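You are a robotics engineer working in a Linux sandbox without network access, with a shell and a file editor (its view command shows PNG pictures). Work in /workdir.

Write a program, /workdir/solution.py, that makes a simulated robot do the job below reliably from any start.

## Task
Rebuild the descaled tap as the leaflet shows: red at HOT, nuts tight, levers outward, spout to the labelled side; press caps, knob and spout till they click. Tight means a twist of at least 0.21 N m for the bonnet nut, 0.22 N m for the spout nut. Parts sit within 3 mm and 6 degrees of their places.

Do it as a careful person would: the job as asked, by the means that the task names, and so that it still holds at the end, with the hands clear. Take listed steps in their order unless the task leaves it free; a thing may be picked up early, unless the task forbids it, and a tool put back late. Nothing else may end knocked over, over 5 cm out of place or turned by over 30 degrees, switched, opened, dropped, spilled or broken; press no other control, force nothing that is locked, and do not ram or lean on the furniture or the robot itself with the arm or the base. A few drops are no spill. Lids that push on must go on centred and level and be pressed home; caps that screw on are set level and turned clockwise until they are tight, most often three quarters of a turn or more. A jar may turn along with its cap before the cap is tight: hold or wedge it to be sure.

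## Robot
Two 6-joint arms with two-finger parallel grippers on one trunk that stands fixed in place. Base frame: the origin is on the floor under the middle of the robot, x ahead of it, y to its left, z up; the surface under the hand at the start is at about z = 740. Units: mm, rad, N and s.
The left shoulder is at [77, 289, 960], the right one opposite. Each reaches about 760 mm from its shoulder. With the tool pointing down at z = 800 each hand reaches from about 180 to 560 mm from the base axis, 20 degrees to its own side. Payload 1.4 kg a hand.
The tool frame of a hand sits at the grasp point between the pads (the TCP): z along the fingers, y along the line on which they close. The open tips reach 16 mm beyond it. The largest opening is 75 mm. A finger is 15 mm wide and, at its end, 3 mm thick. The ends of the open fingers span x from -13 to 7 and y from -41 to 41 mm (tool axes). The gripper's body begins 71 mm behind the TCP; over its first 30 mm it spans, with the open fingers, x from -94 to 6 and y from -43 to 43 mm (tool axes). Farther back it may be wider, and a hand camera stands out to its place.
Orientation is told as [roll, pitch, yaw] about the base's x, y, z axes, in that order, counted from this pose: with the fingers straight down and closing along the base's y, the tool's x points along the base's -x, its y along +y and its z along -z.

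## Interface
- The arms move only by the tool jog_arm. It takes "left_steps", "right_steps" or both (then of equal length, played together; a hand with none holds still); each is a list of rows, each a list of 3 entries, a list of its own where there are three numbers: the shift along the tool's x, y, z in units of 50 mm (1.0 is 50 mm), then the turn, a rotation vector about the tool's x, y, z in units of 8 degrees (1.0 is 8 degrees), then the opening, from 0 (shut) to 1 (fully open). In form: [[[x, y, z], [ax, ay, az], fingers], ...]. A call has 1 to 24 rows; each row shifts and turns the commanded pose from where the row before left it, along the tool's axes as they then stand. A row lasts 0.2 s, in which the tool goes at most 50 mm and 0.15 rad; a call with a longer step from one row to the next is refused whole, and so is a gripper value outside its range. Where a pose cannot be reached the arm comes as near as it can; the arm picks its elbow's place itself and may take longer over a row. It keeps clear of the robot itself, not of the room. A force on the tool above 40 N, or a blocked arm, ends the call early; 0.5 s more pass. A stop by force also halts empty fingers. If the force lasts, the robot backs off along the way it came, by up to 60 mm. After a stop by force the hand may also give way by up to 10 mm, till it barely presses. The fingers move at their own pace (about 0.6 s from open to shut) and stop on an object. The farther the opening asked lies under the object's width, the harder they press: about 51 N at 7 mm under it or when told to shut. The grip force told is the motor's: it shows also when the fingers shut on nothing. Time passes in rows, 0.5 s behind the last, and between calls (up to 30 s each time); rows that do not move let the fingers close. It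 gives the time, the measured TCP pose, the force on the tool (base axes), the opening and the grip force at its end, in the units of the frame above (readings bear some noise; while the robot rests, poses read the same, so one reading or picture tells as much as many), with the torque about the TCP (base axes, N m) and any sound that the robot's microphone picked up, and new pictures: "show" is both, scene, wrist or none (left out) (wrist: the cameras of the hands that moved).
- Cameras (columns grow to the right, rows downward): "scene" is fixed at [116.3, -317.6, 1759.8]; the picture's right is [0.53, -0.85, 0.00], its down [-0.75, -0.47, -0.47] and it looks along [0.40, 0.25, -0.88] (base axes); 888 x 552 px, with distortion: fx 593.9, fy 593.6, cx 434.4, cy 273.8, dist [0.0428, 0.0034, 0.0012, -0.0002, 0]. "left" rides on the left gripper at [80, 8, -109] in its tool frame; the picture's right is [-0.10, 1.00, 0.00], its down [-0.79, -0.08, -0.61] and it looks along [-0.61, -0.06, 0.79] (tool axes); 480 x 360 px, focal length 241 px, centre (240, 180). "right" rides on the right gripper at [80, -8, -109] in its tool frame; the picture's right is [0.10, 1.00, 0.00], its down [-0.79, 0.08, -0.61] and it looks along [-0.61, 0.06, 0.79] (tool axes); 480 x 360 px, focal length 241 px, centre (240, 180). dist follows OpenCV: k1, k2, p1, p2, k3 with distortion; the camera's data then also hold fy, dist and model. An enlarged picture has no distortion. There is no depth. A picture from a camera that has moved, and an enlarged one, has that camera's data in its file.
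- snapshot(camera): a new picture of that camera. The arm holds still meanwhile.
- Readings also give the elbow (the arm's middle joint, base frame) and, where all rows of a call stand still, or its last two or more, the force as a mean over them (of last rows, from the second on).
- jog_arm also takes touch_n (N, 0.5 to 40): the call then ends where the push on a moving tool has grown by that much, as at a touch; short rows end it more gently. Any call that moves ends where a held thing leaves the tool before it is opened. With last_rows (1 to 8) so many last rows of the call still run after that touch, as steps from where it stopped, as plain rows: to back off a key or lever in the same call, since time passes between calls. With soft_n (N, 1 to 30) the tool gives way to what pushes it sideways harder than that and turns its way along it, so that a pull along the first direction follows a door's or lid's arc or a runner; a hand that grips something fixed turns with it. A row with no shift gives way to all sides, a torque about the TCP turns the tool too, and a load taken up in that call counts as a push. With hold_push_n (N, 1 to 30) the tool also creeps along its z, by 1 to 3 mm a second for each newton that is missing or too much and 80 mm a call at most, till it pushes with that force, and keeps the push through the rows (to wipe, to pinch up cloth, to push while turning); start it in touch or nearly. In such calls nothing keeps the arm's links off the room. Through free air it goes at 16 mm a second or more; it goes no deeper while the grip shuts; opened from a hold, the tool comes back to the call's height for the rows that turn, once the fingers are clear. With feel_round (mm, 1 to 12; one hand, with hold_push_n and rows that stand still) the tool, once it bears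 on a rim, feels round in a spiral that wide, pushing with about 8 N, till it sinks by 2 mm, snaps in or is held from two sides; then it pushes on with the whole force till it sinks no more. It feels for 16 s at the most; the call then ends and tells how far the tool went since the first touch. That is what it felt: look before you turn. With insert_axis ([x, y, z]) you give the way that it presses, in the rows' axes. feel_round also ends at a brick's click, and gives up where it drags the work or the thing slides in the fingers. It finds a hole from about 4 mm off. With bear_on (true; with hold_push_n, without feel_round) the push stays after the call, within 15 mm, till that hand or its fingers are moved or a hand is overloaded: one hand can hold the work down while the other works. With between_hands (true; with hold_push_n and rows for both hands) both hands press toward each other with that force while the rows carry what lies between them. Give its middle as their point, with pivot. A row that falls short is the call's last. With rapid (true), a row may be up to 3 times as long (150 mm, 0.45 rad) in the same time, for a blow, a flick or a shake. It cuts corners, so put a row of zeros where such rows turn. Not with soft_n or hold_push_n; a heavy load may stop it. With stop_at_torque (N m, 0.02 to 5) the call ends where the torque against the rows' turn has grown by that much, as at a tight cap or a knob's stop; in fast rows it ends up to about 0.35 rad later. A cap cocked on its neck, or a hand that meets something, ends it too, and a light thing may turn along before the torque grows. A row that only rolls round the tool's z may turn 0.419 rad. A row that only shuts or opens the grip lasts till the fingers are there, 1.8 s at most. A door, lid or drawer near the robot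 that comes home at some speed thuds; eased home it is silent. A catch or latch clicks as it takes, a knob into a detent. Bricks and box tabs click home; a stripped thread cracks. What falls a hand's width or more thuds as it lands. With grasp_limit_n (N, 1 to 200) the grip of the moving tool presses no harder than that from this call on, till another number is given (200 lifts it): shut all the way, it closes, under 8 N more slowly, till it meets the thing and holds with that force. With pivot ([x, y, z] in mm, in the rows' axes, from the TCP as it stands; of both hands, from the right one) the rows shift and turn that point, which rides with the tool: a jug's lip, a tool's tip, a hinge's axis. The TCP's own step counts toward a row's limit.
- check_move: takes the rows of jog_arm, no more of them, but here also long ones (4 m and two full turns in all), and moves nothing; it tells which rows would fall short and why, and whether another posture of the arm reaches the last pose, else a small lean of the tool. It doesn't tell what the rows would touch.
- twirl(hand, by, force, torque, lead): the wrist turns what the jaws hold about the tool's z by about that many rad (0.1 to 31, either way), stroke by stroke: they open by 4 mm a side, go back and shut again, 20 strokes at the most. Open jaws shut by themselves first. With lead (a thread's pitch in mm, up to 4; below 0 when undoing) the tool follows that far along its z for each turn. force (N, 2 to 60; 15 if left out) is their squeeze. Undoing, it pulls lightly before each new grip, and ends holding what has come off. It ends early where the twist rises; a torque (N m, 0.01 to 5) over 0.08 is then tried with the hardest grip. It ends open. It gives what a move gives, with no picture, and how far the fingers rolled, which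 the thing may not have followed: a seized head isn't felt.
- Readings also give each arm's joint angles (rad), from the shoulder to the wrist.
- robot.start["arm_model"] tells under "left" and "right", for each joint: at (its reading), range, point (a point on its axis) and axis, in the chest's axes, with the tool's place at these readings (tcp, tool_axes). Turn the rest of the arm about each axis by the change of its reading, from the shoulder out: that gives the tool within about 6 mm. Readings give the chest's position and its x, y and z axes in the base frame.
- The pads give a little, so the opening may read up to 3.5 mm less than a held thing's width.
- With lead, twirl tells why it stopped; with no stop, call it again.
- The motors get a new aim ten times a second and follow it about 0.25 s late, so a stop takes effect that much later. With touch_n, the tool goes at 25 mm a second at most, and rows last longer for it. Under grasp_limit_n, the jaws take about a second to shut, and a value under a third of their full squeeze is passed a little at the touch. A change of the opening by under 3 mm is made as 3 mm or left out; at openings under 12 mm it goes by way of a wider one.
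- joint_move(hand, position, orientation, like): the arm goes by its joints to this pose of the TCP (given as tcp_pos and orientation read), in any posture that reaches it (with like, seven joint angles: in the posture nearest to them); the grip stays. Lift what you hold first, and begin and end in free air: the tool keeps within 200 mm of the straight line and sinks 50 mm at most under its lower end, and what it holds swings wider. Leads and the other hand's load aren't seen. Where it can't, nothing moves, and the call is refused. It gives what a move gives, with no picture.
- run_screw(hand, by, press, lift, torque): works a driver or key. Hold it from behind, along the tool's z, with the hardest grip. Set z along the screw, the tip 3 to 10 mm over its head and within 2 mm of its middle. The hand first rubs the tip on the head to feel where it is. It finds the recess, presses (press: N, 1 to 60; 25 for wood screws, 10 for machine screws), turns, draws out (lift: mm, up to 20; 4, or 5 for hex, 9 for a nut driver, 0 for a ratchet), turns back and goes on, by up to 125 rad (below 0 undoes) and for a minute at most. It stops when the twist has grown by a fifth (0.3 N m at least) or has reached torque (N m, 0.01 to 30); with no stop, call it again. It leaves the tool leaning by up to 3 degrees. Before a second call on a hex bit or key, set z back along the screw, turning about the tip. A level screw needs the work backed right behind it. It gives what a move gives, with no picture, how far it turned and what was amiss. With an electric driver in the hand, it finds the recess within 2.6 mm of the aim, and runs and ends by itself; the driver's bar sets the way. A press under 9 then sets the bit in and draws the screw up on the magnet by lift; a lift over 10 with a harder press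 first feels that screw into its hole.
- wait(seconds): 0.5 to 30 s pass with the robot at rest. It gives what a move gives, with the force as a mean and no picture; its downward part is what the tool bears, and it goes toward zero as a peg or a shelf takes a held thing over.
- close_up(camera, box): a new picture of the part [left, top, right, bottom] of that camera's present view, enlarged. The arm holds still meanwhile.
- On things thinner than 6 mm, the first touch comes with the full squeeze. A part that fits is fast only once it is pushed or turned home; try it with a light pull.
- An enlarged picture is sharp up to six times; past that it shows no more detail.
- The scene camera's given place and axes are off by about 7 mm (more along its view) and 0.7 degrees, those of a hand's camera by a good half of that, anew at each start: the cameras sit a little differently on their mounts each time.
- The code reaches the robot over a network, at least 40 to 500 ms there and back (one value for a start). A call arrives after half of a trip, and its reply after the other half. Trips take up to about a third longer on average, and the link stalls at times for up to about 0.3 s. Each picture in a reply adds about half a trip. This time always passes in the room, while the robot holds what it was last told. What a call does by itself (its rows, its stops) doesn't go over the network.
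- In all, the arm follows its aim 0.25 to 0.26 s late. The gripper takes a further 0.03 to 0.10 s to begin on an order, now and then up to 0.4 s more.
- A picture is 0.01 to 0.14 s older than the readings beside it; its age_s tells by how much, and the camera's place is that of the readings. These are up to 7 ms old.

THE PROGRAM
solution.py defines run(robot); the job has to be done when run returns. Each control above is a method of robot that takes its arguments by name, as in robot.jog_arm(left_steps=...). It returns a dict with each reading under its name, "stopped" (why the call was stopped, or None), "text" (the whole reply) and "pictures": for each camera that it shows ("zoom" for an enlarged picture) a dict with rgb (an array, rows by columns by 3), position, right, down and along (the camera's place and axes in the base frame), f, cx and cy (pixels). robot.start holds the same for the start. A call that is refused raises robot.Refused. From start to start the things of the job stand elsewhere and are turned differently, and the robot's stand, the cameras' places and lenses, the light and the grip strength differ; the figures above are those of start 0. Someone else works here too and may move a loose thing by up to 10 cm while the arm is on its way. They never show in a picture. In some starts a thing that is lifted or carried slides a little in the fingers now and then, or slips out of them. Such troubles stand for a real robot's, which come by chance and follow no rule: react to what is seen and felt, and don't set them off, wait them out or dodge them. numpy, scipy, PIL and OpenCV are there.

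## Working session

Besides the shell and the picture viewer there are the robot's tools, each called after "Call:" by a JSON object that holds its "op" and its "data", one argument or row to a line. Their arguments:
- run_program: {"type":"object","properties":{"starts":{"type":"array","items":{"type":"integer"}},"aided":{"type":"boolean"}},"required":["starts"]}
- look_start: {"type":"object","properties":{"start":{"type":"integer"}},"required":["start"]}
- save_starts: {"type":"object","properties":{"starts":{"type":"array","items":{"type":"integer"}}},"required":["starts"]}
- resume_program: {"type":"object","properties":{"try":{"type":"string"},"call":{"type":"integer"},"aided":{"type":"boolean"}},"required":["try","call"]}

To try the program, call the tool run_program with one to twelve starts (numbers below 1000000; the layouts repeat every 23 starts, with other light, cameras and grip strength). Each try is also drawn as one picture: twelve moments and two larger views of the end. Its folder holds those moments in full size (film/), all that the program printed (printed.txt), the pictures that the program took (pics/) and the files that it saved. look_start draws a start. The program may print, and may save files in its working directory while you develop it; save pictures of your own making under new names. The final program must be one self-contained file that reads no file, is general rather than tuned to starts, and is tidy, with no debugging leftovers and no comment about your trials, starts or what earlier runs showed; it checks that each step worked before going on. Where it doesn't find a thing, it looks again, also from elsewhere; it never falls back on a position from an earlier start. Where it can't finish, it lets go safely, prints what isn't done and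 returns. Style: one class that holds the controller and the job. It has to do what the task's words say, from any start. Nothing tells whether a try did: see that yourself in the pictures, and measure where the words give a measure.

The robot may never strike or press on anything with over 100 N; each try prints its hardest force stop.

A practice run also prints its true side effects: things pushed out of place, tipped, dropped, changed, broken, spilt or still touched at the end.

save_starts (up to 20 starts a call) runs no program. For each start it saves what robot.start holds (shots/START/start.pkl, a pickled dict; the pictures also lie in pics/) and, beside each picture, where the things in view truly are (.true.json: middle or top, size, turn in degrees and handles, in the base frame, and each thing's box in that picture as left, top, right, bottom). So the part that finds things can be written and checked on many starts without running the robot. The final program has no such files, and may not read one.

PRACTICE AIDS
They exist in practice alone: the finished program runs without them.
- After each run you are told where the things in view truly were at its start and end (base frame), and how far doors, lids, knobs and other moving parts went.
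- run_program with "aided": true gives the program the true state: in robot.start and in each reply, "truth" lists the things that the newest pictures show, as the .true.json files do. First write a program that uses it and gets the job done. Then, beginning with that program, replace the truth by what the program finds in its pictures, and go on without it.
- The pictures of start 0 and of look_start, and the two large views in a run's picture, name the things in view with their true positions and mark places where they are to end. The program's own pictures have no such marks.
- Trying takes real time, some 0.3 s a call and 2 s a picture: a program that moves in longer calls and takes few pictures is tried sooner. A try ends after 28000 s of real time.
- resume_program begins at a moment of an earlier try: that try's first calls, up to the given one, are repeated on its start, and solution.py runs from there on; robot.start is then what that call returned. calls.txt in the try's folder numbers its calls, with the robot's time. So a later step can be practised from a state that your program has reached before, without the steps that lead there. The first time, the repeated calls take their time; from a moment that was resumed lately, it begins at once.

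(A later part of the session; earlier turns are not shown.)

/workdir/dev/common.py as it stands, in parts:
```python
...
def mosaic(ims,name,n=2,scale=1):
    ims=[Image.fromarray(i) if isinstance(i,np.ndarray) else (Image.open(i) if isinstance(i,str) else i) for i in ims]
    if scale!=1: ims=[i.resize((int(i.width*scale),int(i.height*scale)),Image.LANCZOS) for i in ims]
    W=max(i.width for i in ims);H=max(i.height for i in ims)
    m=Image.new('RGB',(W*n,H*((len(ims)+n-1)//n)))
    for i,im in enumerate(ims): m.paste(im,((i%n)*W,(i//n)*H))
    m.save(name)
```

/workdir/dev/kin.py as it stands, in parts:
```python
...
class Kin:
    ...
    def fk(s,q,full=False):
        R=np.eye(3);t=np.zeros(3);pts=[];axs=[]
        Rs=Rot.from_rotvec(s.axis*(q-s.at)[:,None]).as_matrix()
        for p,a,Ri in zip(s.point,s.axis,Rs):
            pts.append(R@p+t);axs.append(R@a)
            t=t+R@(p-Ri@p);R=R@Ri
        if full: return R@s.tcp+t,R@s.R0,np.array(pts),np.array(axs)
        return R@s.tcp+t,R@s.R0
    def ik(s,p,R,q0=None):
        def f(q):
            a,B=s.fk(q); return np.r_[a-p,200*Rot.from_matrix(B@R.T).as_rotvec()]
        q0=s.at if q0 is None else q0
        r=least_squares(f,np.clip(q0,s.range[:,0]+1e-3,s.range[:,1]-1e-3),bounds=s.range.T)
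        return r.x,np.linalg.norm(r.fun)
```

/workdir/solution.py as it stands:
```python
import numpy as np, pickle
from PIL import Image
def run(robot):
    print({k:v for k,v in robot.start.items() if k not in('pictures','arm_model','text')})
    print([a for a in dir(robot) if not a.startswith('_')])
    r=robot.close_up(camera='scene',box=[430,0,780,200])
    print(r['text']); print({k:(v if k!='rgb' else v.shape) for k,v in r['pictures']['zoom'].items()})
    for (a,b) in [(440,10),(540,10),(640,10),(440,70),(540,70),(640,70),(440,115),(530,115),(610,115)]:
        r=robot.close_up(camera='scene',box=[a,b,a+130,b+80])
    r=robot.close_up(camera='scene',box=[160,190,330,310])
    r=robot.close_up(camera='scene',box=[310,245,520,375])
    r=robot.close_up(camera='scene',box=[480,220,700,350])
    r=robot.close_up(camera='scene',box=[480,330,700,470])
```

```bash
cd /workdir && cat > dev/base0.py <<'EOF'
import numpy as np, pickle, time
from scipy.spatial.transform import Rotation as Rot
np.set_printoptions(precision=2,suppress=True,linewidth=200)
DOWN=np.diag([-1.,1,-1])
def pose_R(rpy): return Rot.from_euler('xyz',rpy).as_matrix()@DOWN
def rpy_of(R): return Rot.from_matrix(R@DOWN).as_euler('xyz')
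def TR(tilt,yaw): return pose_R([0,-np.radians(tilt),np.radians(yaw)])
class X:
    def __init__(s,robot):
        s.r=robot; s.last=robot.start; s.log=[]
        s.cmd={h:s.pose(h) for h in('left','right')}; s.open={'left':1.,'right':1.}
    def pose(s,h): return np.array(s.last[h+'_tcp_pos']),pose_R(s.last[h+'_orientation'])
    def call(s,name,tag='',**k):
        r=getattr(s.r,name)(**k)
        if 'left_tcp_pos' in r: s.last=r
        s.log.append(dict(name=name,tag=tag,args=k,reply=r,read={a:b for a,b in s.last.items() if a!='pictures'},cmd=dict(s.cmd)))
        return r
    def rows(s,h,p,R,step=40,ang=0.13,n=None,settle=0):
        p0,R0=s.cmd[h]; rv=Rot.from_matrix(R0.T@R).as_rotvec()
        n=n or max(1,int(np.ceil(max(np.linalg.norm(p-p0)/step,np.linalg.norm(rv)/ang))))
        out=[];Rc=R0
        for i in range(n):
            out.append([(Rc.T@(p-p0)/n/50).tolist(),(rv/n/np.radians(8)).tolist(),s.open[h]]); Rc=Rc@Rot.from_rotvec(rv/n).as_matrix()
        return out+[[[0,0,0],[0,0,0],s.open[h]]]*settle
    def go(s,h,p,R=None,step=40,n=None,settle=0,quiet=False,**k):
        p=np.array(p,float); R=s.cmd[h][1] if R is None else R
        rows=s.rows(h,p,R,step,n=n,settle=settle); s.cmd[h]=(p,R)
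        for i in range(0,len(rows),24):
            r=s.call('jog_arm',**{h+'_steps':rows[i:i+24]},**k)
        if not quiet: s.show(h,r)
        return r
    def show(s,h,r):
        a,B=s.pose(h);p,R=s.cmd[h]
        extra=[l for l in r['text'].split('\n') if not l.startswith(('left_','right_','chest','t:'))]
        print(f"t{r['t']:.1f}",h,'cmd',p,'d',a-p,'dr',np.degrees(Rot.from_matrix(B@R.T).as_rotvec()),'F',r[h+'_contact_force'],'T',r[h+'_wrist_torque'],'w',r[h+'_width'],r[h+'_grasp_force'],r['stopped'] or '',extra or '')
    def save(s): pickle.dump(dict(start=s.r.start,log=s.log),open('log.pkl','wb'))
EOF
cat dev/base0.py > solution.py; cat >> solution.py <<'EOF'
def run(robot):
    x=X(robot)
    try: main(x)
    finally: x.save()
def main(x):
    h='right'
    x.go('left',[260,400,990],TR(0,0))
    x.go(h,x.cmd[h][0]);x.go(h,x.cmd[h][0],settle=3)
    x.go(h,[300,-400,990],TR(0,0))
    x.call('snapshot',camera='scene')
    x.call('close_up',camera='scene',box=[320,245,420,345]);x.call('close_up',camera='scene',box=[400,260,520,360])
    r=x.go(h,[480,-110,900],TR(0,20),show='wrist')
    print(r['text'])
    r=x.call('close_up',camera=h,box=[120,40,360,220]); print(r['text'],r['pictures']['zoom']['rgb'].shape, r.keys())
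    r=x.go(h,[520,-105,840],TR(20,20),show='wrist')
    r=x.call('close_up',camera=h,box=[160,100,320,220])
    for ax in range(3):
        for sg in (1,-1):
            for i in range(6):
                d=np.zeros(3);d[ax]=sg
                x.go(h,x.cmd[h][0]+d*1.5)
    r=x.go(h,[520,-25,840],TR(20,25),show='wrist')
    r=x.call('close_up',camera=h,box=[160,100,320,220])
    r=x.go(h,[520,-177,840],TR(20,15),show='wrist')
    r=x.call('close_up',camera=h,box=[160,100,320,220])
    r=x.go(h,[520,-177,840],TR(0,0),show='wrist')
    r=x.call('close_up',camera=h,box=[160,60,320,180])
    x.open[h]=0
    r=x.go(h,[520,-177,840],TR(0,0),show='wrist')
    r=x.call('close_up',camera=h,box=[160,100,320,220])
EOF
```

```text
(no output)
```

Call:
{"op": "run_program", "data": {
  "starts": [4]
}}

```text
start 4: the program ran to its end; ended at 56 s after 55 calls; force stops 0; side effects: none; picture: runs/003_start4/film.png
truly, at the start (base frame, mm): trim ring middle [406.0, -224.0, 744.0], turned -99.0 degrees; trim ring middle [378.0, -322.0, 744.0], turned -89.0 degrees; trim ring middle [421.0, -468.0, 744.0], turned -68.0 degrees; seat washer middle [407.0, 106.0, 745.0], turned -110.0 degrees; red cartridge middle [585.0, 220.0, 791.0], turned -90.0 degrees; valve bell middle [456.0, -318.0, 761.0], turned -94.0 degrees; tap lever middle [654.0, -234.0, 746.0], turned -107.0 degrees; seat washer middle [395.0, 159.0, 745.0], turned -57.0 degrees; blue cartridge middle [585.0, 275.0, 791.0], turned -90.0 degrees; valve bell middle [466.0, -394.0, 761.0], turned -99.0 degrees; tap lever middle [647.0, -447.0, 746.0], turned -127.0 degrees; spout seal middle [421.0, 46.0, 745.0], turned -59.0 degrees; lift rod middle [585.0, 165.0, 785.0], turned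 -90.0 degrees; bonnet nut middle [490.0, 169.0, 747.0], turned -106.0 degrees; red index cap middle [553.0, -404.0, 746.0], turned -92.0 degrees; bonnet nut middle [437.0, 271.0, 747.0], turned -120.0 degrees
truly, at the end (base frame, mm): trim ring middle [406.0, -224.0, 744.0], turned -99.0 degrees; trim ring middle [378.0, -322.0, 744.0], turned -89.0 degrees; trim ring middle [421.0, -468.0, 744.0], turned -68.0 degrees; seat washer middle [407.0, 106.0, 745.0], turned -110.0 degrees; red cartridge middle [585.0, 220.0, 791.0], turned -90.0 degrees; valve bell middle [456.0, -318.0, 761.0], turned -94.0 degrees; tap lever middle [654.0, -234.0, 746.0], turned -107.0 degrees; seat washer middle [395.0, 159.0, 745.0], turned -57.0 degrees; blue cartridge middle [585.0, 275.0, 791.0], turned -90.0 degrees; valve bell middle [466.0, -394.0, 761.0], turned -99.0 degrees; tap lever middle [647.0, -447.0, 746.0], turned -127.0 degrees; spout seal middle [421.0, 46.0, 745.0], turned -59.0 degrees; lift rod middle [585.0, 165.0, 785.0], turned -90.0 degrees; bonnet nut middle [490.0, 169.0, 747.0], turned -106.0 degrees; red index cap middle [553.0, -404.0, 746.0], turned -92.0 degrees; bonnet nut middle [437.0, 271.0, 747.0], turned -120.0 degrees
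t joints allow a turn about the tool's z of: [2.094, -2.094]"]
t41.2 right cmd [ 520.  -105.   847.5] d [-11.1  -8.6 -18. ] dr [-0.5   1.71 -0.65] F [2.6, 0.9, -2.1] T [0.02, -0.01, 0.02] w 75.1 0.1  ["right joints allow a turn about the tool's z of: [2.094, -2.094]"]
t42.1 right cmd [ 520. -105.  849.] d [-11.1  -8.7 -19.3] dr [-0.5   1.71 -0.65] F [1.1, 0.2, -1.2] T [0.05, -0.01, 0.01] w 75.1 0.0  ["right joints allow a turn about the tool's z of: [2.094, -2.094]"]
t43.1 right cmd [ 520.  -105.   847.5] d [-11.1  -8.4 -17.7] dr [-0.48  1.66 -0.65] F [1.4, 1.0, -1.9] T [0.01, -0.01, 0.02] w 75.1 0.1  ["right joints allow a turn about the tool's z of: [2.094, -2.094]"]
t44.1 right cmd [ 520. -105.  846.] d [-11.   -8.2 -16.1] dr [-0.48  1.66 -0.65] F [1.2, 0.2, -0.8] T [0.02, 0.02, 0.01] w 75.1 0.0  ["right joints allow a turn about the tool's z of: [2.094, -2.094]"]
t45.0 right cmd [ 520.  -105.   844.5] d [-10.9  -8.4 -14.6] dr [-0.48  1.66 -0.65] F [1.2, 1.1, -0.9] T [0.02, -0.01, 0.02] w 75.1 0.1  ["right joints allow a turn about the tool's z of: [2.094, -2.094]"]
t46.0 right cmd [ 520. -105.  843.] d [-10.7  -8.6 -13. ] dr [-0.48  1.66 -0.65] F [2.4, 0.4, -1.5] T [0.0, 0.01, 0.01] w 75.1 0.0  ["right joints allow a turn about the tool's z of: [2.094, -2.094]"]
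t46.9 right cmd [ 520.  -105.   841.5] d [-10.6  -8.6 -11.5] dr [-0.48  1.66 -0.65] F [2.7, 2.7, 0.0] T [0.01, 0.01, -0.03] w 75.1 0.1  ["right joints allow a turn about the tool's z of: [2.094, -2.094]"]
t47.9 right cmd [ 520. -105.  840.] d [-10.6  -8.6 -10. ] dr [-0.44  1.55 -0.65] F [3.1, 1.9, -0.6] T [0.01, 0.02, -0.01] w 75.1 0.1  ["right joints allow a turn about the tool's z of: [2.094, -2.094]"]
t49.0 right cmd [520. -25. 840.] d [-0.6  1.1 17.9] dr [ 2.29 -3.09  1.02] F [-5.0, -1.6, -0.8] T [-0.09, -0.07, 0.04] w 75.1 0.1  ["right joints allow a turn about the tool's z of: [1.92, -2.094]"]
t51.1 right cmd [ 520. -177.  840.] d [-13.  114.    7.4] dr [18.82 -1.58  9.91] F [3.1, 21.5, -4.7] T [0.48, 0.04, 0.18] w 73.3 0.1  ["right joints allow a turn about the tool's z of: [2.094, -2.094]"]
t53.4 right cmd [ 520. -177.  840.] d [-0.8 -7.8 10.8] dr [ 1.32 -2.75  0.15] F [-6.0, -0.9, -1.3] T [0.05, -0.07, 0.02] w 75.1 0.0  ["right joints allow a turn about the tool's z of: [1.745, -2.269]"]
t55.2 right cmd [ 520. -177.  840.] d [-3.1 -7.7  9.8] dr [ 1.2  -2.01 -0.09] F [-2.9, -0.2, 0.0] T [0.01, -0.01, 0.04] w 0.0 33.4  ["right joints allow a turn about the tool's z of: [1.745, -2.269]"]
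```

```bash
cd /workdir && ls runs/003_start4 runs/003_start4/pics; sed -e 's/\["right joints.*//' runs/003_start4/printed.txt | cut -c1-220
```

```text
runs/003_start4:
calls.txt
film
film.png
log.pkl
pics
printed.txt
solution.py

runs/003_start4/pics:
000_left.json
000_left.png
000_right.json
000_right.png
000_scene.json
000_scene.png
006_scene.json
006_scene.png
007_zoom.json
007_zoom.png
008_zoom.json
008_zoom.png
009_right.json
009_right.png
010_zoom.json
010_zoom.png
011_right.json
011_right.png
013_zoom.json
013_zoom.png
056_right.json
056_right.png
057_zoom.json
057_zoom.png
058_right.json
058_right.png
059_zoom.json
059_zoom.png
060_right.json
060_right.png
062_zoom.json
062_zoom.png
063_right.json
063_right.png
064_zoom.json
064_zoom.png
t2.1 left cmd [260. 400. 990.] d [-1.5 -2.9  0.8] dr [0.91 0.42 2.29] F [-2.1, -1.0, -1.0] T [0.0, -0.01, 0.05] w 75.1 0.0  ["left joints allow a turn about the tool's z of: [1.745, -2.618]"]
t3.0 right cmd [ 309.  -145.1  994. ] d [ 0.3 -0.1  0. ] dr [ 0.   -0.11  0.  ] F [0.2, -0.3, 1.0] T [-0.02, -0.01, 0.02] w 75.1 0.1  
t4.6 right cmd [ 309.  -145.1  994. ] d [ 0.3 -0.1  0. ] dr [ 0.   -0.11  0.  ] F [-0.4, 0.7, 0.3] T [-0.01, -0.04, 0.01] w 75.1 0.0  
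t6.8 right cmd [ 300. -400.  990.] d [-7.6  3.6 -0.2] dr [-0.91  0.42 -1.77] F [-2.8, 1.2, -0.9] T [0.03, 0.02, -0.03] w 75.1 0.0  
t10.6 right cmd [ 480. -110.  900.] d [13.6 -3.6  6.5] dr [ 1.58 -5.16  0.21] F [-5.1, -3.0, -1.2] T [0.03, -0.22, 0.03] w 75.1 0.1  ['right hand out of reach, approached as far as the arm can: row 9 (row 9: joint 4 at i
t: 10.6
left_tcp_pos: [259.0, 398.4, 991.1]
left_orientation: [0.012, 0.005, 0.014]
left_contact_force: [-1.5, -1.4, -1.6]
left_wrist_torque: [0.03, 0.04, 0.03]
left_width: 75.1
left_grasp_force: 0.1
left_joint angles: [-0.379, -0.037, 0.0, 1.819, 1.36, 1.583, -0.365]
left_elbow: [70.1, 304.0, 1224.0]
right_tcp_pos: [493.6, -113.6, 906.5]
right_orientation: [-0.005, -0.094, 0.353]
right_contact_force: [-5.1, -3.0, -1.2]
right_wrist_torque: [0.03, -0.22, 0.03]
right_width: 75.1
right_grasp_force: 0.1
right_joint angles: [0.405, 1.031, 0.0, 0.564, 1.452, 1.581, 0.052]
right_elbow: [287.0, -203.1, 1095.9]
right hand out of reach, approached as far as the arm can: row 9 (row 9: joint 4 at its end (1 is at the shoulder); short by 11.0 mm and 0.017 rad)
right joints allow a turn about the tool's z of: [1.92, -2.094]
chest position: [0.1, 0.0, 960.1]
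chest axes: [[1.0, 0.0001, 0.0], [-0.0001, 1.0, 0.0], [0.0, 0.0, 1.0]]
2.00 times; it has an f, cx and cy of its own (360, 480, 3) dict_keys(['stopped', 'text', '2.00 times; it has an f, cx and cy of its own', 'pictures'])
t12.4 right cmd [ 520. -105.  840.] d [-21.2 -11.2  -9. ] dr [-1.65  4.65 -0.81] F [3.6, 1.8, -0.4] T [-0.02, 0.06, -0.02] w 75.1 0.1  
t13.9 right cmd [ 521.5 -105.   840. ] d [-12.2  -7.2  -7.8] dr [-0.58  2.11 -0.64] F [3.2, 1.2, -0.3] T [-0.02, 0.06, -0.06] w 75.1 0.0  
t14.9 right cmd [ 523. -105.  840.] d [-13.2  -7.8  -8.3] dr [-0.6   2.16 -0.75] F [1.0, 0.7, -1.2] T [0.0, 0.1, -0.03] w 75.1 0.1  
t15.9 right cmd [ 524.5 -105.   840. ] d [-14.4  -9.1  -8.3] dr [-0.65  2.15 -0.77] F [-0.1, 0.1, -1.0] T [-0.03, 0.06, -0.04] w 75.1 0.0  
t16.8 right cmd [ 526. -105.  840.] d [-15.7  -9.5  -8.2] dr [-0.65  2.15 -0.77] F [-2.0, 0.5, -0.2] T [0.01, -0.03, 0.0] w 75.1 0.2  
t18.0 right cmd [ 527.5 -105.   840. ] d [-11.7  -7.4  -2.9] dr [-0.21  1.08 -0.75] F [-1.7, 0.1, -1.0] T [-0.02, 0.0, -0.03] w 75.1 0.0  
t19.0 right cmd [ 529. -105.  840.] d [-13.1  -7.5  -2.8] dr [-0.21  1.08 -0.75] F [-2.6, -0.3, -0.1] T [0.01, 0.02, 0.0] w 75.1 0.0  
t20.0 right cmd [ 527.5 -105.   840. ] d [-11.4  -7.5  -2.6] dr [-0.18  0.98 -0.75] F [0.7, 0.2, -0.2] T [-0.02, 0.04, -0.01] w 75.1 0.1  
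t20.9 right cmd [ 526. -105.  840.] d [-9.8 -7.3 -2.4] dr [-0.23  0.96 -0.77] F [1.9, 0.7, 0.5] T [0.02, 0.01, 0.03] w 75.1 0.1  
t21.9 right cmd [ 524.5 -105.   840. ] d [-10.2  -7.9  -5. ] dr [-0.32  1.23 -0.77] F [3.2, 2.5, 0.2] T [-0.01, 0.07, 0.0] w 75.1 0.1  
t22.9 right cmd [ 523. -105.  840.] d [-10.3  -8.4  -7.5] dr [-0.44  1.55 -0.77] F [3.4, 1.5, -0.2] T [0.03, 0.05, -0.01] w 75.1 0.0  
t23.8 right cmd [ 521.5 -105.   840. ] d [-12.   -9.3 -11.6] dr [-0.66  2.02 -0.79] F [4.0, 1.7, -0.2] T [-0.01, 0.07, -0.01] w 75.1 0.1  
t24.8 right cmd [ 520. -105.  840.] d [-11.7  -9.3 -13.1] dr [-0.59  1.98 -0.65] F [4.1, 2.3, -0.6] T [-0.06, 0.06, 0.0] w 74.7 0.1  
t25.7 right cmd [ 520.  -103.5  840. ] d [-11.8 -10.2 -13.1] dr [-0.59  1.98 -0.65] F [3.7, 2.3, -1.1] T [-0.02, 0.04, -0.03] w 75.1 0.1  
t26.7 right cmd [ 520. -102.  840.] d [-12.2 -10.8 -13.3] dr [-0.59  1.98 -0.54] F [2.3, 0.3, 0.1] T [0.0, 0.02, 0.05] w 75.1 0.1  
t27.7 right cmd [ 520.  -100.5  840. ] d [-12.4 -11.9 -13.3] dr [-0.59  1.98 -0.54] F [1.8, -0.6, -1.0] T [0.01, 0.04, 0.03] w 75.1 0.0  
t28.6 right cmd [520. -99. 840.] d [-12.4 -13.2 -13.2] dr [-0.59  1.98 -0.54] F [1.3, 0.3, -0.6] T [0.02, 0.01, 0.0] w 75.1 0.0  
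t29.6 right cmd [520.  -97.5 840. ] d [-12.3 -14.5 -13.1] dr [-0.58  1.93 -0.48] F [0.6, -0.6, -0.6] T [0.01, 0.03, 0.02] w 75.1 0.1  
t30.6 right cmd [520. -96. 840.] d [-12.7 -15.1 -12.9] dr [-0.58  1.93 -0.37] F [0.1, -0.4, -1.2] T [0.01, 0.03, 0.04] w 75.1 0.0  
t31.5 right cmd [520.  -97.5 840. ] d [-12.6 -13.4 -12.7] dr [-0.58  1.93 -0.37] F [-0.6, -0.5, -0.3] T [0.01, 0.0, 0.06] w 75.1 0.0  
t32.5 right cmd [520. -99. 840.] d [-12.4 -12.  -12.4] dr [-0.58  1.93 -0.37] F [1.2, 0.0, 0.1] T [0.01, 0.0, 0.02] w 75.1 0.0  
t33.5 right cmd [ 520.  -100.5  840. ] d [-12.2 -10.9 -12.3] dr [-0.54  1.82 -0.48] F [0.9, 1.0, -1.0] T [0.0, 0.04, 0.0] w 75.1 0.1  
t34.4 right cmd [ 520. -102.  840.] d [-11.5 -10.5 -12.3] dr [-0.54  1.82 -0.6 ] F [1.9, 0.3, -0.7] T [0.02, 0.04, 0.0] w 75.1 0.0  
t35.4 right cmd [ 520.  -103.5  840. ] d [-11.1  -9.5 -11.9] dr [-0.54  1.82 -0.65] F [3.7, 1.3, -0.4] T [-0.02, 0.06, 0.0] w 75.1 0.0  
t36.3 right cmd [ 520. -105.  840.] d [-11.   -8.4 -11.8] dr [-0.54  1.82 -0.65] F [4.5, 2.2, -0.7] T [0.01, 0.0, 0.0] w 75.1 0.0  
t37.3 right cmd [ 520.  -105.   841.5] d [-10.9  -8.5 -13.1] dr [-0.54  1.82 -0.65] F [4.6, 1.7, 0.2] T [-0.04, 0.03, -0.01] w 75.1 0.1  
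t38.2 right cmd [ 520. -105.  843.] d [-11.1  -8.6 -14.5] dr [-0.54  1.82 -0.65] F [4.5, 2.8, -0.8] T [0.01, 0.03, 0.02] w 75.1 0.0  
t39.2 right cmd [ 520.  -105.   844.5] d [-11.2  -8.5 -15.8] dr [-0.54  1.82 -0.65] F [4.1, 1.1, -0.9] T [-0.01, 0.02, 0.02] w 75.1 0.0  
t40.2 right cmd [ 520. -105.  846.] d [-11.2  -8.5 -17.1] dr [-0.5   1.71 -0.65] F [3.0, 1.3, -0.9] T [0.04, 0.0, -0.03] w 75.1 0.0  
t41.2 right cmd [ 520.  -105.   847.5] d [-11.1  -8.6 -18. ] dr [-0.5   1.71 -0.65] F [2.6, 0.9, -2.1] T [0.02, -0.01, 0.02] w 75.1 0.1  
t42.1 right cmd [ 520. -105.  849.] d [-11.1  -8.7 -19.3] dr [-0.5   1.71 -0.65] F [1.1, 0.2, -1.2] T [0.05, -0.01, 0.01] w 75.1 0.0  
t43.1 right cmd [ 520.  -105.   847.5] d [-11.1  -8.4 -17.7] dr [-0.48  1.66 -0.65] F [1.4, 1.0, -1.9] T [0.01, -0.01, 0.02] w 75.1 0.1  
t44.1 right cmd [ 520. -105.  846.] d [-11.   -8.2 -16.1] dr [-0.48  1.66 -0.65] F [1.2, 0.2, -0.8] T [0.02, 0.02, 0.01] w 75.1 0.0  
t45.0 right cmd [ 520.  -105.   844.5] d [-10.9  -8.4 -14.6] dr [-0.48  1.66 -0.65] F [1.2, 1.1, -0.9] T [0.02, -0.01, 0.02] w 75.1 0.1  
t46.0 right cmd [ 520. -105.  843.] d [-10.7  -8.6 -13. ] dr [-0.48  1.66 -0.65] F [2.4, 0.4, -1.5] T [0.0, 0.01, 0.01] w 75.1 0.0  
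t46.9 right cmd [ 520.  -105.   841.5] d [-10.6  -8.6 -11.5] dr [-0.48  1.66 -0.65] F [2.7, 2.7, 0.0] T [0.01, 0.01, -0.03] w 75.1 0.1  
t47.9 right cmd [ 520. -105.  840.] d [-10.6  -8.6 -10. ] dr [-0.44  1.55 -0.65] F [3.1, 1.9, -0.6] T [0.01, 0.02, -0.01] w 75.1 0.1  
t49.0 right cmd [520. -25. 840.] d [-0.6  1.1 17.9] dr [ 2.29 -3.09  1.02] F [-5.0, -1.6, -0.8] T [-0.09, -0.07, 0.04] w 75.1 0.1  
t51.1 right cmd [ 520. -177.  840.] d [-13.  114.    7.4] dr [18.82 -1.58  9.91] F [3.1, 21.5, -4.7] T [0.48, 0.04, 0.18] w 73.3 0.1  
t53.4 right cmd [ 520. -177.  840.] d [-0.8 -7.8 10.8] dr [ 1.32 -2.75  0.15] F [-6.0, -0.9, -1.3] T [0.05, -0.07, 0.02] w 75.1 0.0  
t55.2 right cmd [ 520. -177.  840.] d [-3.1 -7.7  9.8] dr [ 1.2  -2.01 -0.09] F [-2.9, -0.2, 0.0] T [0.01, -0.01, 0.04] w 0.0 33.4  
```

View /workdir/runs/003_start4/film.png

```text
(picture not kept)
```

```bash
cd /workdir && python3 -c "
import sys; sys.path.insert(0,'dev')
from common import *
import glob
fs=sorted(glob.glob('runs/003_start4/pics/0*.png'))
mosaic([f for f in fs if int(f.split('/')[-1][:3])>=9],'m.png',4)
"
```

```text
(no output)
```

View /workdir/m.png

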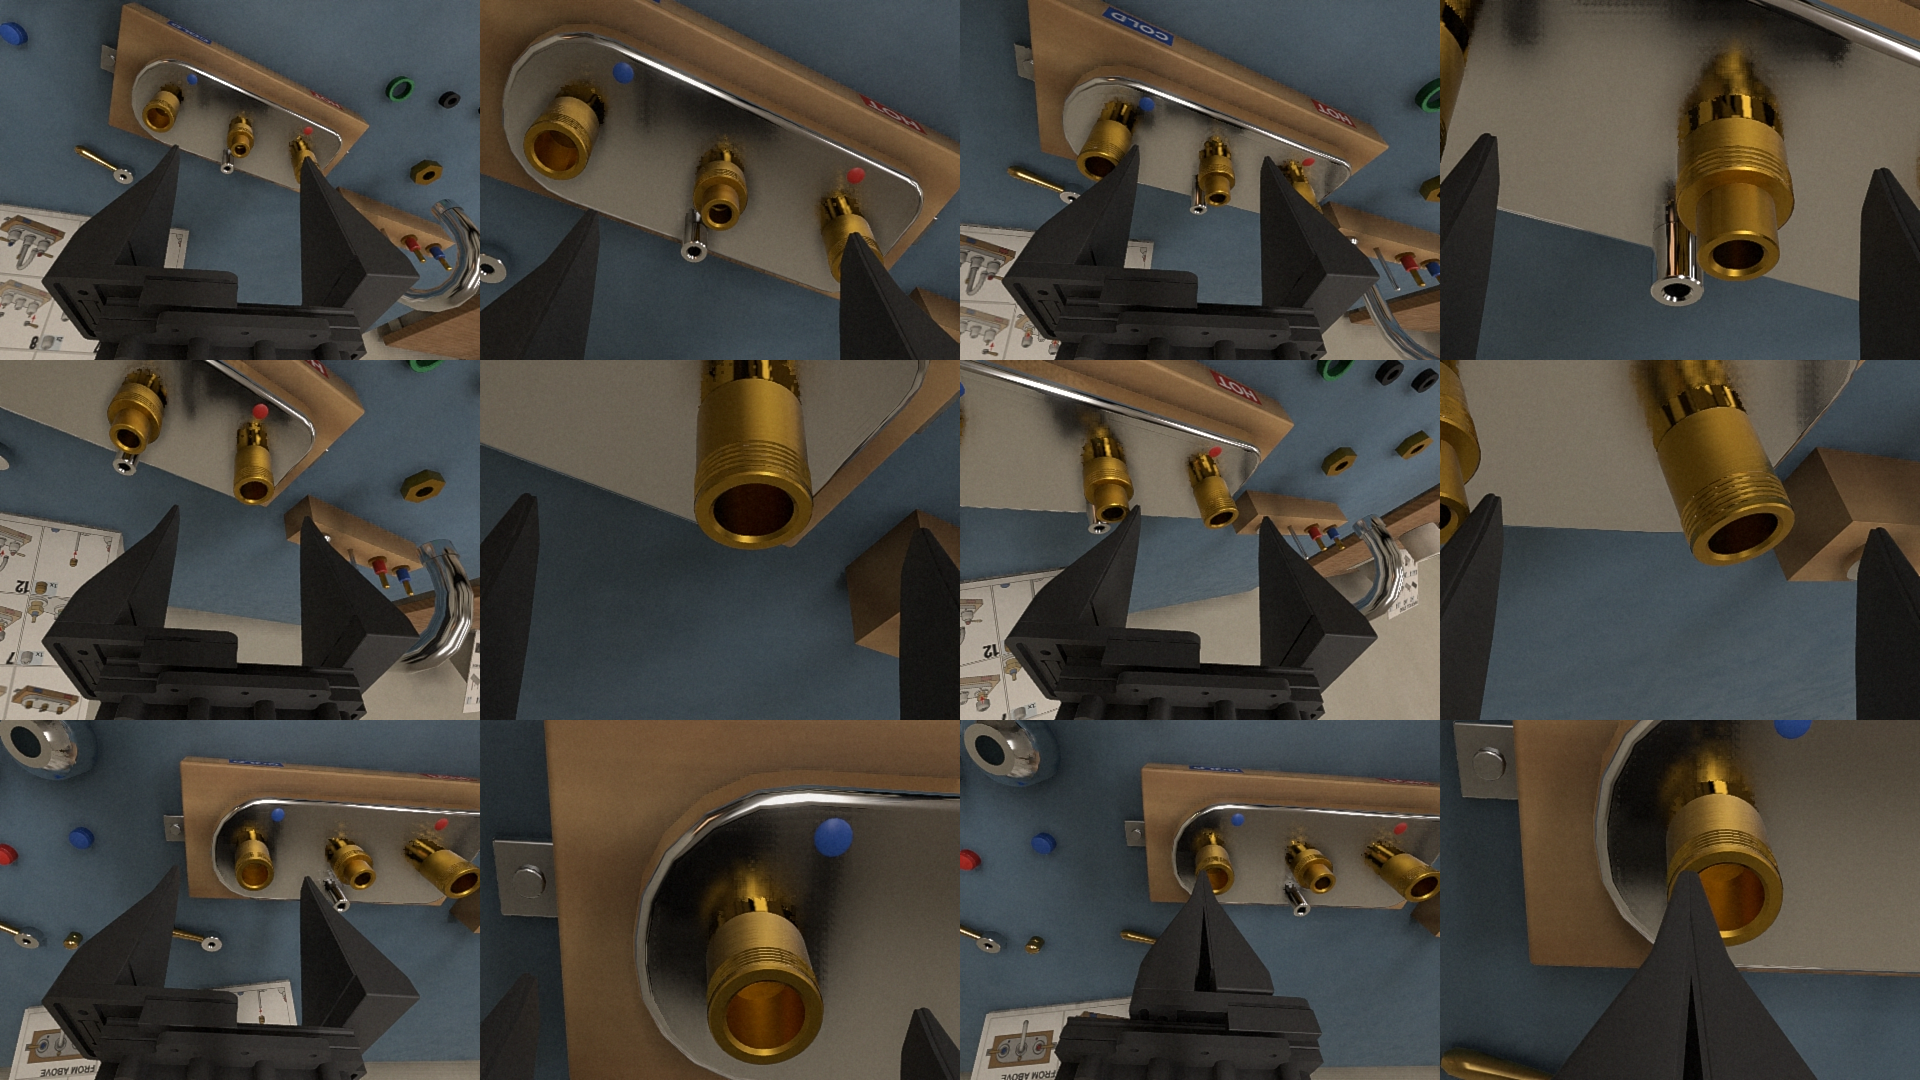

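```bash
cd /workdir && cat > /tmp/a.py <<'EOF'
import sys; sys.path.insert(0,'/workdir/dev')
from common import *; from kin import *
np.set_printoptions(precision=1,suppress=True,linewidth=200)
L=pickle.load(open('runs/003_start4/log.pkl','rb'))
K=Kin(L['start'],'right'); k=[0,1,3,4,5,6]
for e in L['log']:
    if e['name']!='jog_arm': continue
    r=e['reply']; q=np.array(r['right_joint angles'])[k]
    p,R=K.fk(q); qc,err=K.ik(*e['cmd']['right'],q)
    qm,_=K.ik(np.array(r['right_tcp_pos']),pose_R(r['right_orientation']),q)
    print(r['t'],'fkerr',p-r['right_tcp_pos'],'q',q*1000,'q-qc',(q-qc)*1000,round(err,1),'qm-q',(qm-q)*1000)
EOF
python3 /tmp/a.py
```

```text
2.1 fkerr [ 0.3 -0.1  0.1] q [ 496.  192. 1552. 1356. 1590.  490.] q-qc [-0.6 -0.2 -0.4 -1.6  1.6 -0.7] 0.0 qm-q [ 0.4 -0.6  1.1 -0.  -0.7  0.5]
3.0 fkerr [ 0.3 -0.1  0.1] q [ 496.  192. 1552. 1356. 1590.  490.] q-qc [-0.6 -0.2 -0.4 -1.6  1.6 -0.7] 0.0 qm-q [ 0.4 -0.6  1.1 -0.  -0.7  0.5]
4.6 fkerr [ 0.3 -0.1  0.1] q [ 496.  192. 1552. 1356. 1590.  490.] q-qc [-0.6 -0.2 -0.4 -1.6  1.6 -0.7] 0.0 qm-q [ 0.4 -0.6  1.1 -0.  -0.7  0.5]
6.8 fkerr [-0.2 -0.1  0.1] q [-330.   82. 1703. 1360. 1588. -298.] q-qc [  7.6 -27.9  32.8  -1.4  17.2  40. ] 0.0 qm-q [ 0.8 -0.7  0.7 -1.6  0.1 -0.7]
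10.6 fkerr [-0.1 -0.3 -0.1] q [ 405. 1031.  564. 1452. 1581.   52.] q-qc [-13.9 -49.1  54.3 -83.9  10.3 -17.5] 4.0 qm-q [  0.4   5.4 -10.6   6.1  -0.4  -0.3]
12.4 fkerr [ 0.5 -0.6 -0. ] q [ 396.  817. 1260.  801. 1587.   59.] q-qc [-7.3 -6.2 37.3 53.9 -2.2  8.4] 0.0 qm-q [ 1.5 -0.  -0.2  1.1 -0.1  0.9]
13.9 fkerr [-0.  -0.5 -0.6] q [ 396.  817. 1262.  754. 1587.   58.] q-qc [ -6.1 -12.3  50.3   2.1  -1.8   8.6] 0.0 qm-q [ 0.7 -1.9  1.4 -1.7 -1.1 -1.6]
14.9 fkerr [-0.1 -0.9 -0.1] q [ 394.  817. 1262.  754. 1587.   56.] q-qc [ -6.9 -18.5  61.4  -2.8  -1.4   7.7] 0.0 qm-q [ 1.1  0.7 -1.3 -0.5 -1.   0.8]
15.9 fkerr [-0.1 -0.1  0.4] q [ 393.  815. 1264.  752. 1587.   54.] q-qc [ -6.7 -26.7  74.6  -9.8  -1.    6.8] 0.0 qm-q [-0.3  1.8 -1.7  0.8 -0.7  0.6]
16.8 fkerr [ 0.1 -0.6  0.3] q [ 391.  815. 1264.  752. 1587.   52.] q-qc [ -7.5 -33.   86.  -14.8  -0.5   6. ] 0.0 qm-q [ 0.8  1.8 -2.1  1.2 -1.   1.7]
18.0 fkerr [ 0.3 -0.4  0.6] q [ 391.  815. 1244.  752. 1587.   52.] q-qc [ -6.3 -39.4  77.5 -19.9  -0.1   7.1] 0.0 qm-q [ 0.5  1.   0.4 -0.5 -1.   1.1]
19.0 fkerr [ 0.6 -0.1  0.5] q [ 391.  815. 1244.  750. 1587.   52.] q-qc [ -5.1 -45.8  89.1 -27.1   0.3   8.2] 0.0 qm-q [ 0.3  1.1 -0.3  2.  -1.1  0.8]
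20.0 fkerr [ 0.3 -0.2  0.5] q [ 391.  815. 1243.  752. 1587.   52.] q-qc [ -6.3 -39.4  76.5 -19.9  -0.1   7.1] 0.0 qm-q [ 0.1 -0.3  2.8 -2.6 -1.1  0.7]
20.9 fkerr [ 0.1 -0.3  0.3] q [ 391.  815. 1243.  752. 1587.   54.] q-qc [ -7.5 -33.   65.  -14.8  -0.5   8. ] 0.0 qm-q [ 0.8  0.3  0.9 -1.3  0.2 -0.7]
21.9 fkerr [ 0.3 -0.4  0.3] q [ 391.  815. 1253.  747. 1587.   54.] q-qc [ -8.7 -26.7  63.6 -14.8  -1.    6.8] 0.0 qm-q [ 1.  -0.4  2.  -1.7 -0.  -0.4]
22.9 fkerr [ 0.  -0.7  0.4] q [ 391.  815. 1262.  744. 1587.   54.] q-qc [ -9.9 -20.5  61.4 -12.8  -1.4   5.7] 0.0 qm-q [ 1.2  1.3 -0.6 -0.8 -0.3 -0.1]
23.8 fkerr [-0.2 -0.1  0.3] q [ 393.  815. 1278.  737. 1587.   54.] q-qc [ -9.1 -14.3  66.3 -14.9  -1.8   4.6] 0.0 qm-q [ 0.2  1.1 -0.7 -0.5  0.5  1. ]
24.8 fkerr [ 0.4 -0.4  0.3] q [ 393.  813. 1288.  728. 1587.   54.] q-qc [-10.3 -10.2  65.3 -19.1  -2.2   3.4] 0.0 qm-q [ 0.8 -0.7  2.5 -2.  -0.9 -0.4]
25.7 fkerr [ 0.3 -0.5  0.3] q [ 394.  813. 1288.  728. 1587.   54.] q-qc [-12.2 -12.8  70.  -21.2  -3.2   0.8] 0.0 qm-q [ 1.1 -0.1  1.5 -1.5 -0.5  0.8]
26.7 fkerr [-0.2 -0.8 -0. ] q [ 396.  813. 1290.  728. 1587.   54.] q-qc [-13.  -15.5  76.8 -23.4  -4.1  -1.9] 0.0 qm-q [ 1.1  0.   0.1 -2.2 -0.5  0.8]
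27.7 fkerr [-0.4 -0.2 -0. ] q [ 398.  813. 1290.  728. 1587.   56.] q-qc [-13.8 -18.1  81.6 -25.6  -5.1  -2.6] 0.0 qm-q [ 0.  -0.1  0.3 -2.3 -0.2 -0.3]
28.6 fkerr [-0.4 -0.6 -0.1] q [ 398.  813. 1290.  728. 1588.   56.] q-qc [-16.7 -20.9  86.5 -27.8  -5.1  -5.2] 0.0 qm-q [ 0.4  0.1 -0.5 -1.7 -1.1  0.1]
29.6 fkerr [ 0.6 -0.3  0.4] q [ 398.  813. 1288.  726. 1588.   56.] q-qc [-19.5 -23.6  89.4 -32.   -6.   -7.9] 0.0 qm-q [ 0.7 -0.3  1.9 -0.7 -1.2 -0.6]
30.6 fkerr [ 0.6 -0.3  0.2] q [ 400.  813. 1288.  726. 1588.   56.] q-qc [-20.3 -26.4  94.4 -34.3  -7.  -10.5] 0.0 qm-q [ 0.7 -0.6  1.7 -0.2 -1.2 -0.5]
31.5 fkerr [ 0.5 -0.5 -0. ] q [ 400.  813. 1288.  726. 1588.   56.] q-qc [-17.5 -23.6  89.4 -32.   -6.   -7.9] 0.0 qm-q [ 1.1 -0.1  0.   1.  -1.1 -0.3]
32.5 fkerr [ 0.4 -0.4  0.1] q [ 400.  812. 1288.  726. 1588.   56.] q-qc [-14.7 -21.9  84.5 -29.8  -5.1  -5.2] 0.0 qm-q [ 0.7  1.1 -1.6  2.4 -1.2 -0.6]
33.5 fkerr [0.2 0.  0. ] q [ 400.  812. 1288.  726. 1588.   56.] q-qc [-11.8 -19.1  79.6 -27.6  -4.1  -2.6] 0.0 qm-q [-0.2 -0.9  1.7 -0.9 -0.8  0.5]
34.4 fkerr [ 0.2 -0.6  0. ] q [ 396.  812. 1288.  726. 1587.   54.] q-qc [-13.  -16.5  74.8 -25.4  -4.1  -1.9] 0.0 qm-q [ 1.2  0.1  0.1 -0.2  0.   1.8]
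35.4 fkerr [ 0.2 -1.  -0.4] q [ 394.  812. 1288.  726. 1587.   54.] q-qc [-12.2 -13.8  70.  -23.2  -3.2   0.8] 0.0 qm-q [ 1.9  0.3 -2.   1.6 -0.   1.6]
36.3 fkerr [ 0.1 -0.6 -0.5] q [ 394.  812. 1288.  726. 1587.   54.] q-qc [ -9.3 -11.2  65.3 -21.1  -2.2   3.4] 0.0 qm-q [ 1.1 -0.1 -1.7  1.7 -0.3  0.8]
37.3 fkerr [-0.2 -0.6  0.2] q [ 394.  810. 1288.  728. 1587.   54.] q-qc [ -9.3 -11.6  68.6 -23.9  -2.2   3.4] 0.0 qm-q [ 0.8  1.9 -2.5  0.5 -0.4  0.5]
38.2 fkerr [-0.  -0.5  0.1] q [ 394.  810. 1288.  728. 1587.   54.] q-qc [ -9.3 -10.   72.  -28.8  -2.2   3.4] 0.0 qm-q [ 0.7  0.8 -1.   0.1 -0.4  0.5]
39.2 fkerr [ 0.1 -0.6 -0.1] q [ 394.  810. 1288.  728. 1587.   54.] q-qc [ -9.3  -8.5  75.3 -33.7  -2.2   3.4] 0.0 qm-q [ 1.   0.4 -1.   0.6 -0.3  0.7]
40.2 fkerr [ 0.1 -0.6 -0.3] q [ 394.  810. 1288.  728. 1587.   54.] q-qc [ -9.3  -7.   78.8 -38.7  -2.2   3.4] 0.0 qm-q [ 1.1 -1.8  2.3 -2.6 -0.2  0.7]
41.2 fkerr [ 0.2 -0.4  0. ] q [ 394.  808. 1288.  728. 1587.   54.] q-qc [ -9.3  -7.6  82.3 -43.6  -2.2   3.4] 0.0 qm-q [ 0.8 -0.3  0.8 -0.6 -0.3  0.5]
42.1 fkerr [-0.1 -0.4  0.2] q [ 394.  806. 1290.  728. 1587.   54.] q-qc [ -9.3  -8.1  87.8 -48.6  -2.2   3.4] 0.0 qm-q [ 0.6  1.2 -1.3 -0.1 -0.3  0.3]
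43.1 fkerr [ 0.5 -0.5  0.7] q [ 394.  806. 1288.  728. 1587.   54.] q-qc [ -9.3  -9.6  82.3 -43.6  -2.2   3.4] 0.0 qm-q [ 1.2  0.6  1.5 -1.2 -0.1  0.8]
44.1 fkerr [ 0.4 -0.7  0.6] q [ 394.  806. 1288.  728. 1587.   54.] q-qc [ -9.3 -11.   78.8 -38.7  -2.2   3.4] 0.0 qm-q [ 1.5  1.2  0.  -0.4 -0.   1.1]
45.0 fkerr [ 0.3 -0.5  0.6] q [ 394.  806. 1288.  728. 1587.   54.] q-qc [ -9.3 -12.5  75.3 -33.7  -2.2   3.4] 0.0 qm-q [ 1.   1.3 -0.1 -0.3 -0.1  0.7]
46.0 fkerr [ 0.5 -0.1  0.5] q [ 394.  806. 1288.  726. 1587.   54.] q-qc [ -9.3 -14.   72.  -30.8  -2.2   3.4] 0.0 qm-q [ 0.5  1.6 -1.1  2.3 -0.3  0.2]
46.9 fkerr [ 0.4 -0.1  0.5] q [ 394.  806. 1288.  726. 1587.   54.] q-qc [ -9.3 -15.6  68.6 -25.9  -2.2   3.4] 0.0 qm-q [ 0.4  2.  -1.8  2.6 -0.3  0.1]
47.9 fkerr [ 0.4 -0.1  0.5] q [ 394.  806. 1288.  726. 1587.   54.] q-qc [ -9.3 -17.2  65.3 -21.1  -2.2   3.4] 0.0 qm-q [ 0.4  0.1  2.  -1.2 -0.2  0.1]
49.0 fkerr [ 0.2 -0.4  0.4] q [ 541.  909. 1007.  810. 1593.   84.] q-qc [  -1.5 -103.1  132.3  -97.4  -13.9  -15.4] 0.0 qm-q [ 1.1  1.6 -1.6  0.9  1.2  0.8]
51.1 fkerr [ 0.4 -0.6  0.2] q [ 384.  724. 1431.  494. 1274.   77.] q-qc [ 122.    -1.2   35.9 -178.1 -296.7   77.2] 0.0 qm-q [ 1.5  0.4 -0.2  0.2  0.2  0.5]
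53.4 fkerr [ 0.2 -0.1  0.3] q [ 222. 1072.  712. 1306. 1559.  218.] q-qc [ -18.1 -154.4  250.9 -148.1  -11.8  -21.6] 0.0 qm-q [ 0.1 -1.9  4.9 -3.3 -0.2  1.4]
55.2 fkerr [ 0.2 -0.2  0.1] q [ 222. 1079.  705. 1319. 1557.  223.] q-qc [ -18.1 -147.4  243.9 -135.1  -13.8  -16.6] 0.0 qm-q [ 0.7 -1.7  3.7 -2.3  1.1  1.1]
```

```bash
cd /workdir && cat dev/base0.py dev/kin.py > solution.py; cat >> solution.py <<'EOF'
def run(robot):
    x=X(robot)
    try: main(x)
    finally: x.save()
def main(x):
    h='right'; K=Kin(x.r.start,h)
    x.go('left',[260,400,990],TR(0,0))
    p=np.array([510,-110,890.]);R=TR(25,20)
    r=x.call('joint_move',hand=h,position=p.tolist(),orientation=rpy_of(R).tolist()); x.cmd[h]=(p,R); x.show(h,r)
    r=x.call('wait',seconds=2);x.show(h,r)
    r=x.call('joint_move',hand=h,position=p.tolist(),orientation=rpy_of(R).tolist()); x.cmd[h]=(p,R); x.show(h,r)
    q0,e=K.ik(p,R); print(q0,e)
    for j in range(6):
        for d in list(range(5,65,5))+list(range(55,-65,-5))+list(range(-55,5,5)):
            q=q0.copy(); q[j]+=d/1000*(1 if j<3 else 1.5)
            x.go(h,*K.fk(q),quiet=True,tag=(j,d,q))
EOF

```

```text
(no output)
```

Call:
{"op": "run_program", "data": {
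  "starts": [4]
}}

```text
start 4: the program ran to its end; ended at 288 s after 292 calls; force stops 0; side effects: none; picture: runs/004_start4/film.png
truly, at the start (base frame, mm): trim ring middle [406.0, -224.0, 744.0], turned -99.0 degrees; trim ring middle [378.0, -322.0, 744.0], turned -89.0 degrees; trim ring middle [421.0, -468.0, 744.0], turned -68.0 degrees; seat washer middle [407.0, 106.0, 745.0], turned -110.0 degrees; red cartridge middle [585.0, 220.0, 791.0], turned -90.0 degrees; valve bell middle [456.0, -318.0, 761.0], turned -94.0 degrees; tap lever middle [654.0, -234.0, 746.0], turned -107.0 degrees; seat washer middle [395.0, 159.0, 745.0], turned -57.0 degrees; blue cartridge middle [585.0, 275.0, 791.0], turned -90.0 degrees; valve bell middle [466.0, -394.0, 761.0], turned -99.0 degrees; tap lever middle [647.0, -447.0, 746.0], turned -127.0 degrees; spout seal middle [421.0, 46.0, 745.0], turned -59.0 degrees; lift rod middle [585.0, 165.0, 785.0], turned -90.0 degrees; bonnet nut middle [490.0, 169.0, 747.0], turned -106.0 degrees; red index cap middle [553.0, -404.0, 746.0], turned -92.0 degrees; bonnet nut middle [437.0, 271.0, 747.0], turned -120.0 degrees
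truly, at the end (base frame, mm): trim ring middle [406.0, -224.0, 744.0], turned -99.0 degrees; trim ring middle [378.0, -322.0, 744.0], turned -89.0 degrees; trim ring middle [421.0, -468.0, 744.0], turned -68.0 degrees; seat washer middle [407.0, 106.0, 745.0], turned -110.0 degrees; red cartridge middle [585.0, 220.0, 791.0], turned -90.0 degrees; valve bell middle [456.0, -318.0, 761.0], turned -94.0 degrees; tap lever middle [654.0, -234.0, 746.0], turned -107.0 degrees; seat washer middle [395.0, 159.0, 745.0], turned -57.0 degrees; blue cartridge middle [585.0, 275.0, 791.0], turned -90.0 degrees; valve bell middle [466.0, -394.0, 761.0], turned -99.0 degrees; tap lever middle [647.0, -447.0, 746.0], turned -127.0 degrees; spout seal middle [421.0, 46.0, 745.0], turned -59.0 degrees; lift rod middle [585.0, 165.0, 785.0], turned -90.0 degrees; bonnet nut middle [490.0, 169.0, 747.0], turned -106.0 degrees; red index cap middle [553.0, -404.0, 746.0], turned -92.0 degrees; bonnet nut middle [437.0, 271.0, 747.0], turned -120.0 degrees
t2.1 left cmd [260. 400. 990.] d [-1.5 -2.9  0.8] dr [0.91 0.42 2.29] F [-2.1, -1.0, -1.0] T [0.0, -0.01, 0.05] w 75.1 0.0  ["left joints allow a turn about the tool's z of: [1.745, -2.618]"]
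t3.3 right cmd [ 510. -110.  890.] d [-20.1  -6.   -6.7] dr [-1.1   4.37 -2.2 ] F [-4.0, -1.0, -1.4] T [-0.04, 0.04, -0.01] w 75.1 0.1  
t6.1 right cmd [ 510. -110.  890.] d [-6.3 -1.7 -0.7] dr [-0.39  1.1  -0.52] F [-1.3, 0.5, -0.3] T [-0.01, 0.05, -0.05] w 75.1 0.1  
t7.0 right cmd [ 510. -110.  890.] d [-6.3 -1.6 -0.7] dr [-0.39  1.1  -0.52] F [-0.5, -0.3, 0.5] T [-0.03, 0.06, -0.03] w 75.1 0.0  
[0.4  0.64 1.34 0.72 1.59 0.05] 1.6207298972695102e-13
```

```bash
cd /workdir; python3 -c "import matplotlib" ; cat >> dev/common.py <<'EOF'
def plots(panels,name,n=3,W=520,H=380):
    ims=[]
    cols=[(200,0,0),(0,140,0),(0,0,220),(200,120,0),(150,0,150),(0,150,150),(0,0,0)]
    for title,series in panels:
        im=np.full((H,W,3),255,np.uint8)
        xs=np.concatenate([np.asarray(s[0],float) for s in series]);ys=np.concatenate([np.asarray(s[1],float) for s in series])
        x0,x1,y0,y1=np.nanmin(xs),np.nanmax(xs)+1e-9,np.nanmin(ys),np.nanmax(ys)+1e-9
        X=lambda v:int(50+(v-x0)/(x1-x0)*(W-60));Y=lambda v:int(H-25-(v-y0)/(y1-y0)*(H-50))
        for a,b,f,hor in((x0,x1,X,0),(y0,y1,Y,1)):
            st=10**np.floor(np.log10((b-a)/4)); st*=5 if (b-a)/st>25 else 2 if (b-a)/st>12 else 1
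            for v in np.arange(np.ceil(a/st)*st,b,st):
                if hor: cv2.line(im,(50,f(v)),(W,f(v)),(225,)*3);cv2.putText(im,f'{v:.4g}',(2,f(v)+4),0,.38,(0,0,0))
                else: cv2.line(im,(f(v),20),(f(v),H-25),(225,)*3);cv2.putText(im,f'{v:.4g}',(f(v)-10,H-10),0,.38,(0,0,0))
        for s,c in zip(series,cols*9):
            P=np.array([(X(a),Y(b)) for a,b in zip(s[0],s[1]) if np.isfinite(a+b)])
            if len(s)<3: cv2.polylines(im,[P],False,c,1,cv2.LINE_AA)
            for p in P: cv2.circle(im,tuple(int(v) for v in p),2,c,-1)
        cv2.putText(im,title,(55,14),0,.5,(0,0,0)); ims.append(im)
    mosaic(ims,name,n)
EOF
cat > /tmp/a.py <<'EOF'
import sys; sys.path.insert(0,'/workdir/dev')
from common import *; from kin import *
L=pickle.load(open('runs/004_start4/log.pkl','rb'))
K=Kin(L['start'],'right'); k=[0,1,3,4,5,6]
P=[]
for j in range(6):
    E=[e for e in L['log'] if e['tag']!='' and e['tag'][0]==j]
    qc=np.array([e['tag'][2] for e in E]); q0=qc[-1]
    q=np.array([np.array(e['reply']['right_joint angles'])[k] for e in E])
    P.append((f'j{j}',[((qc[:,j]-q0[j])*1000,(q[:,i]-q0[i])*1000) for i in range(6)]))
plots(P,'m.png')
EOF
python3 /tmp/a.py
```

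```text
Traceback (most recent call last):
  File "<string>", line 1, in <module>
    import matplotlib
ModuleNotFoundError: No module named 'matplotlib'
```

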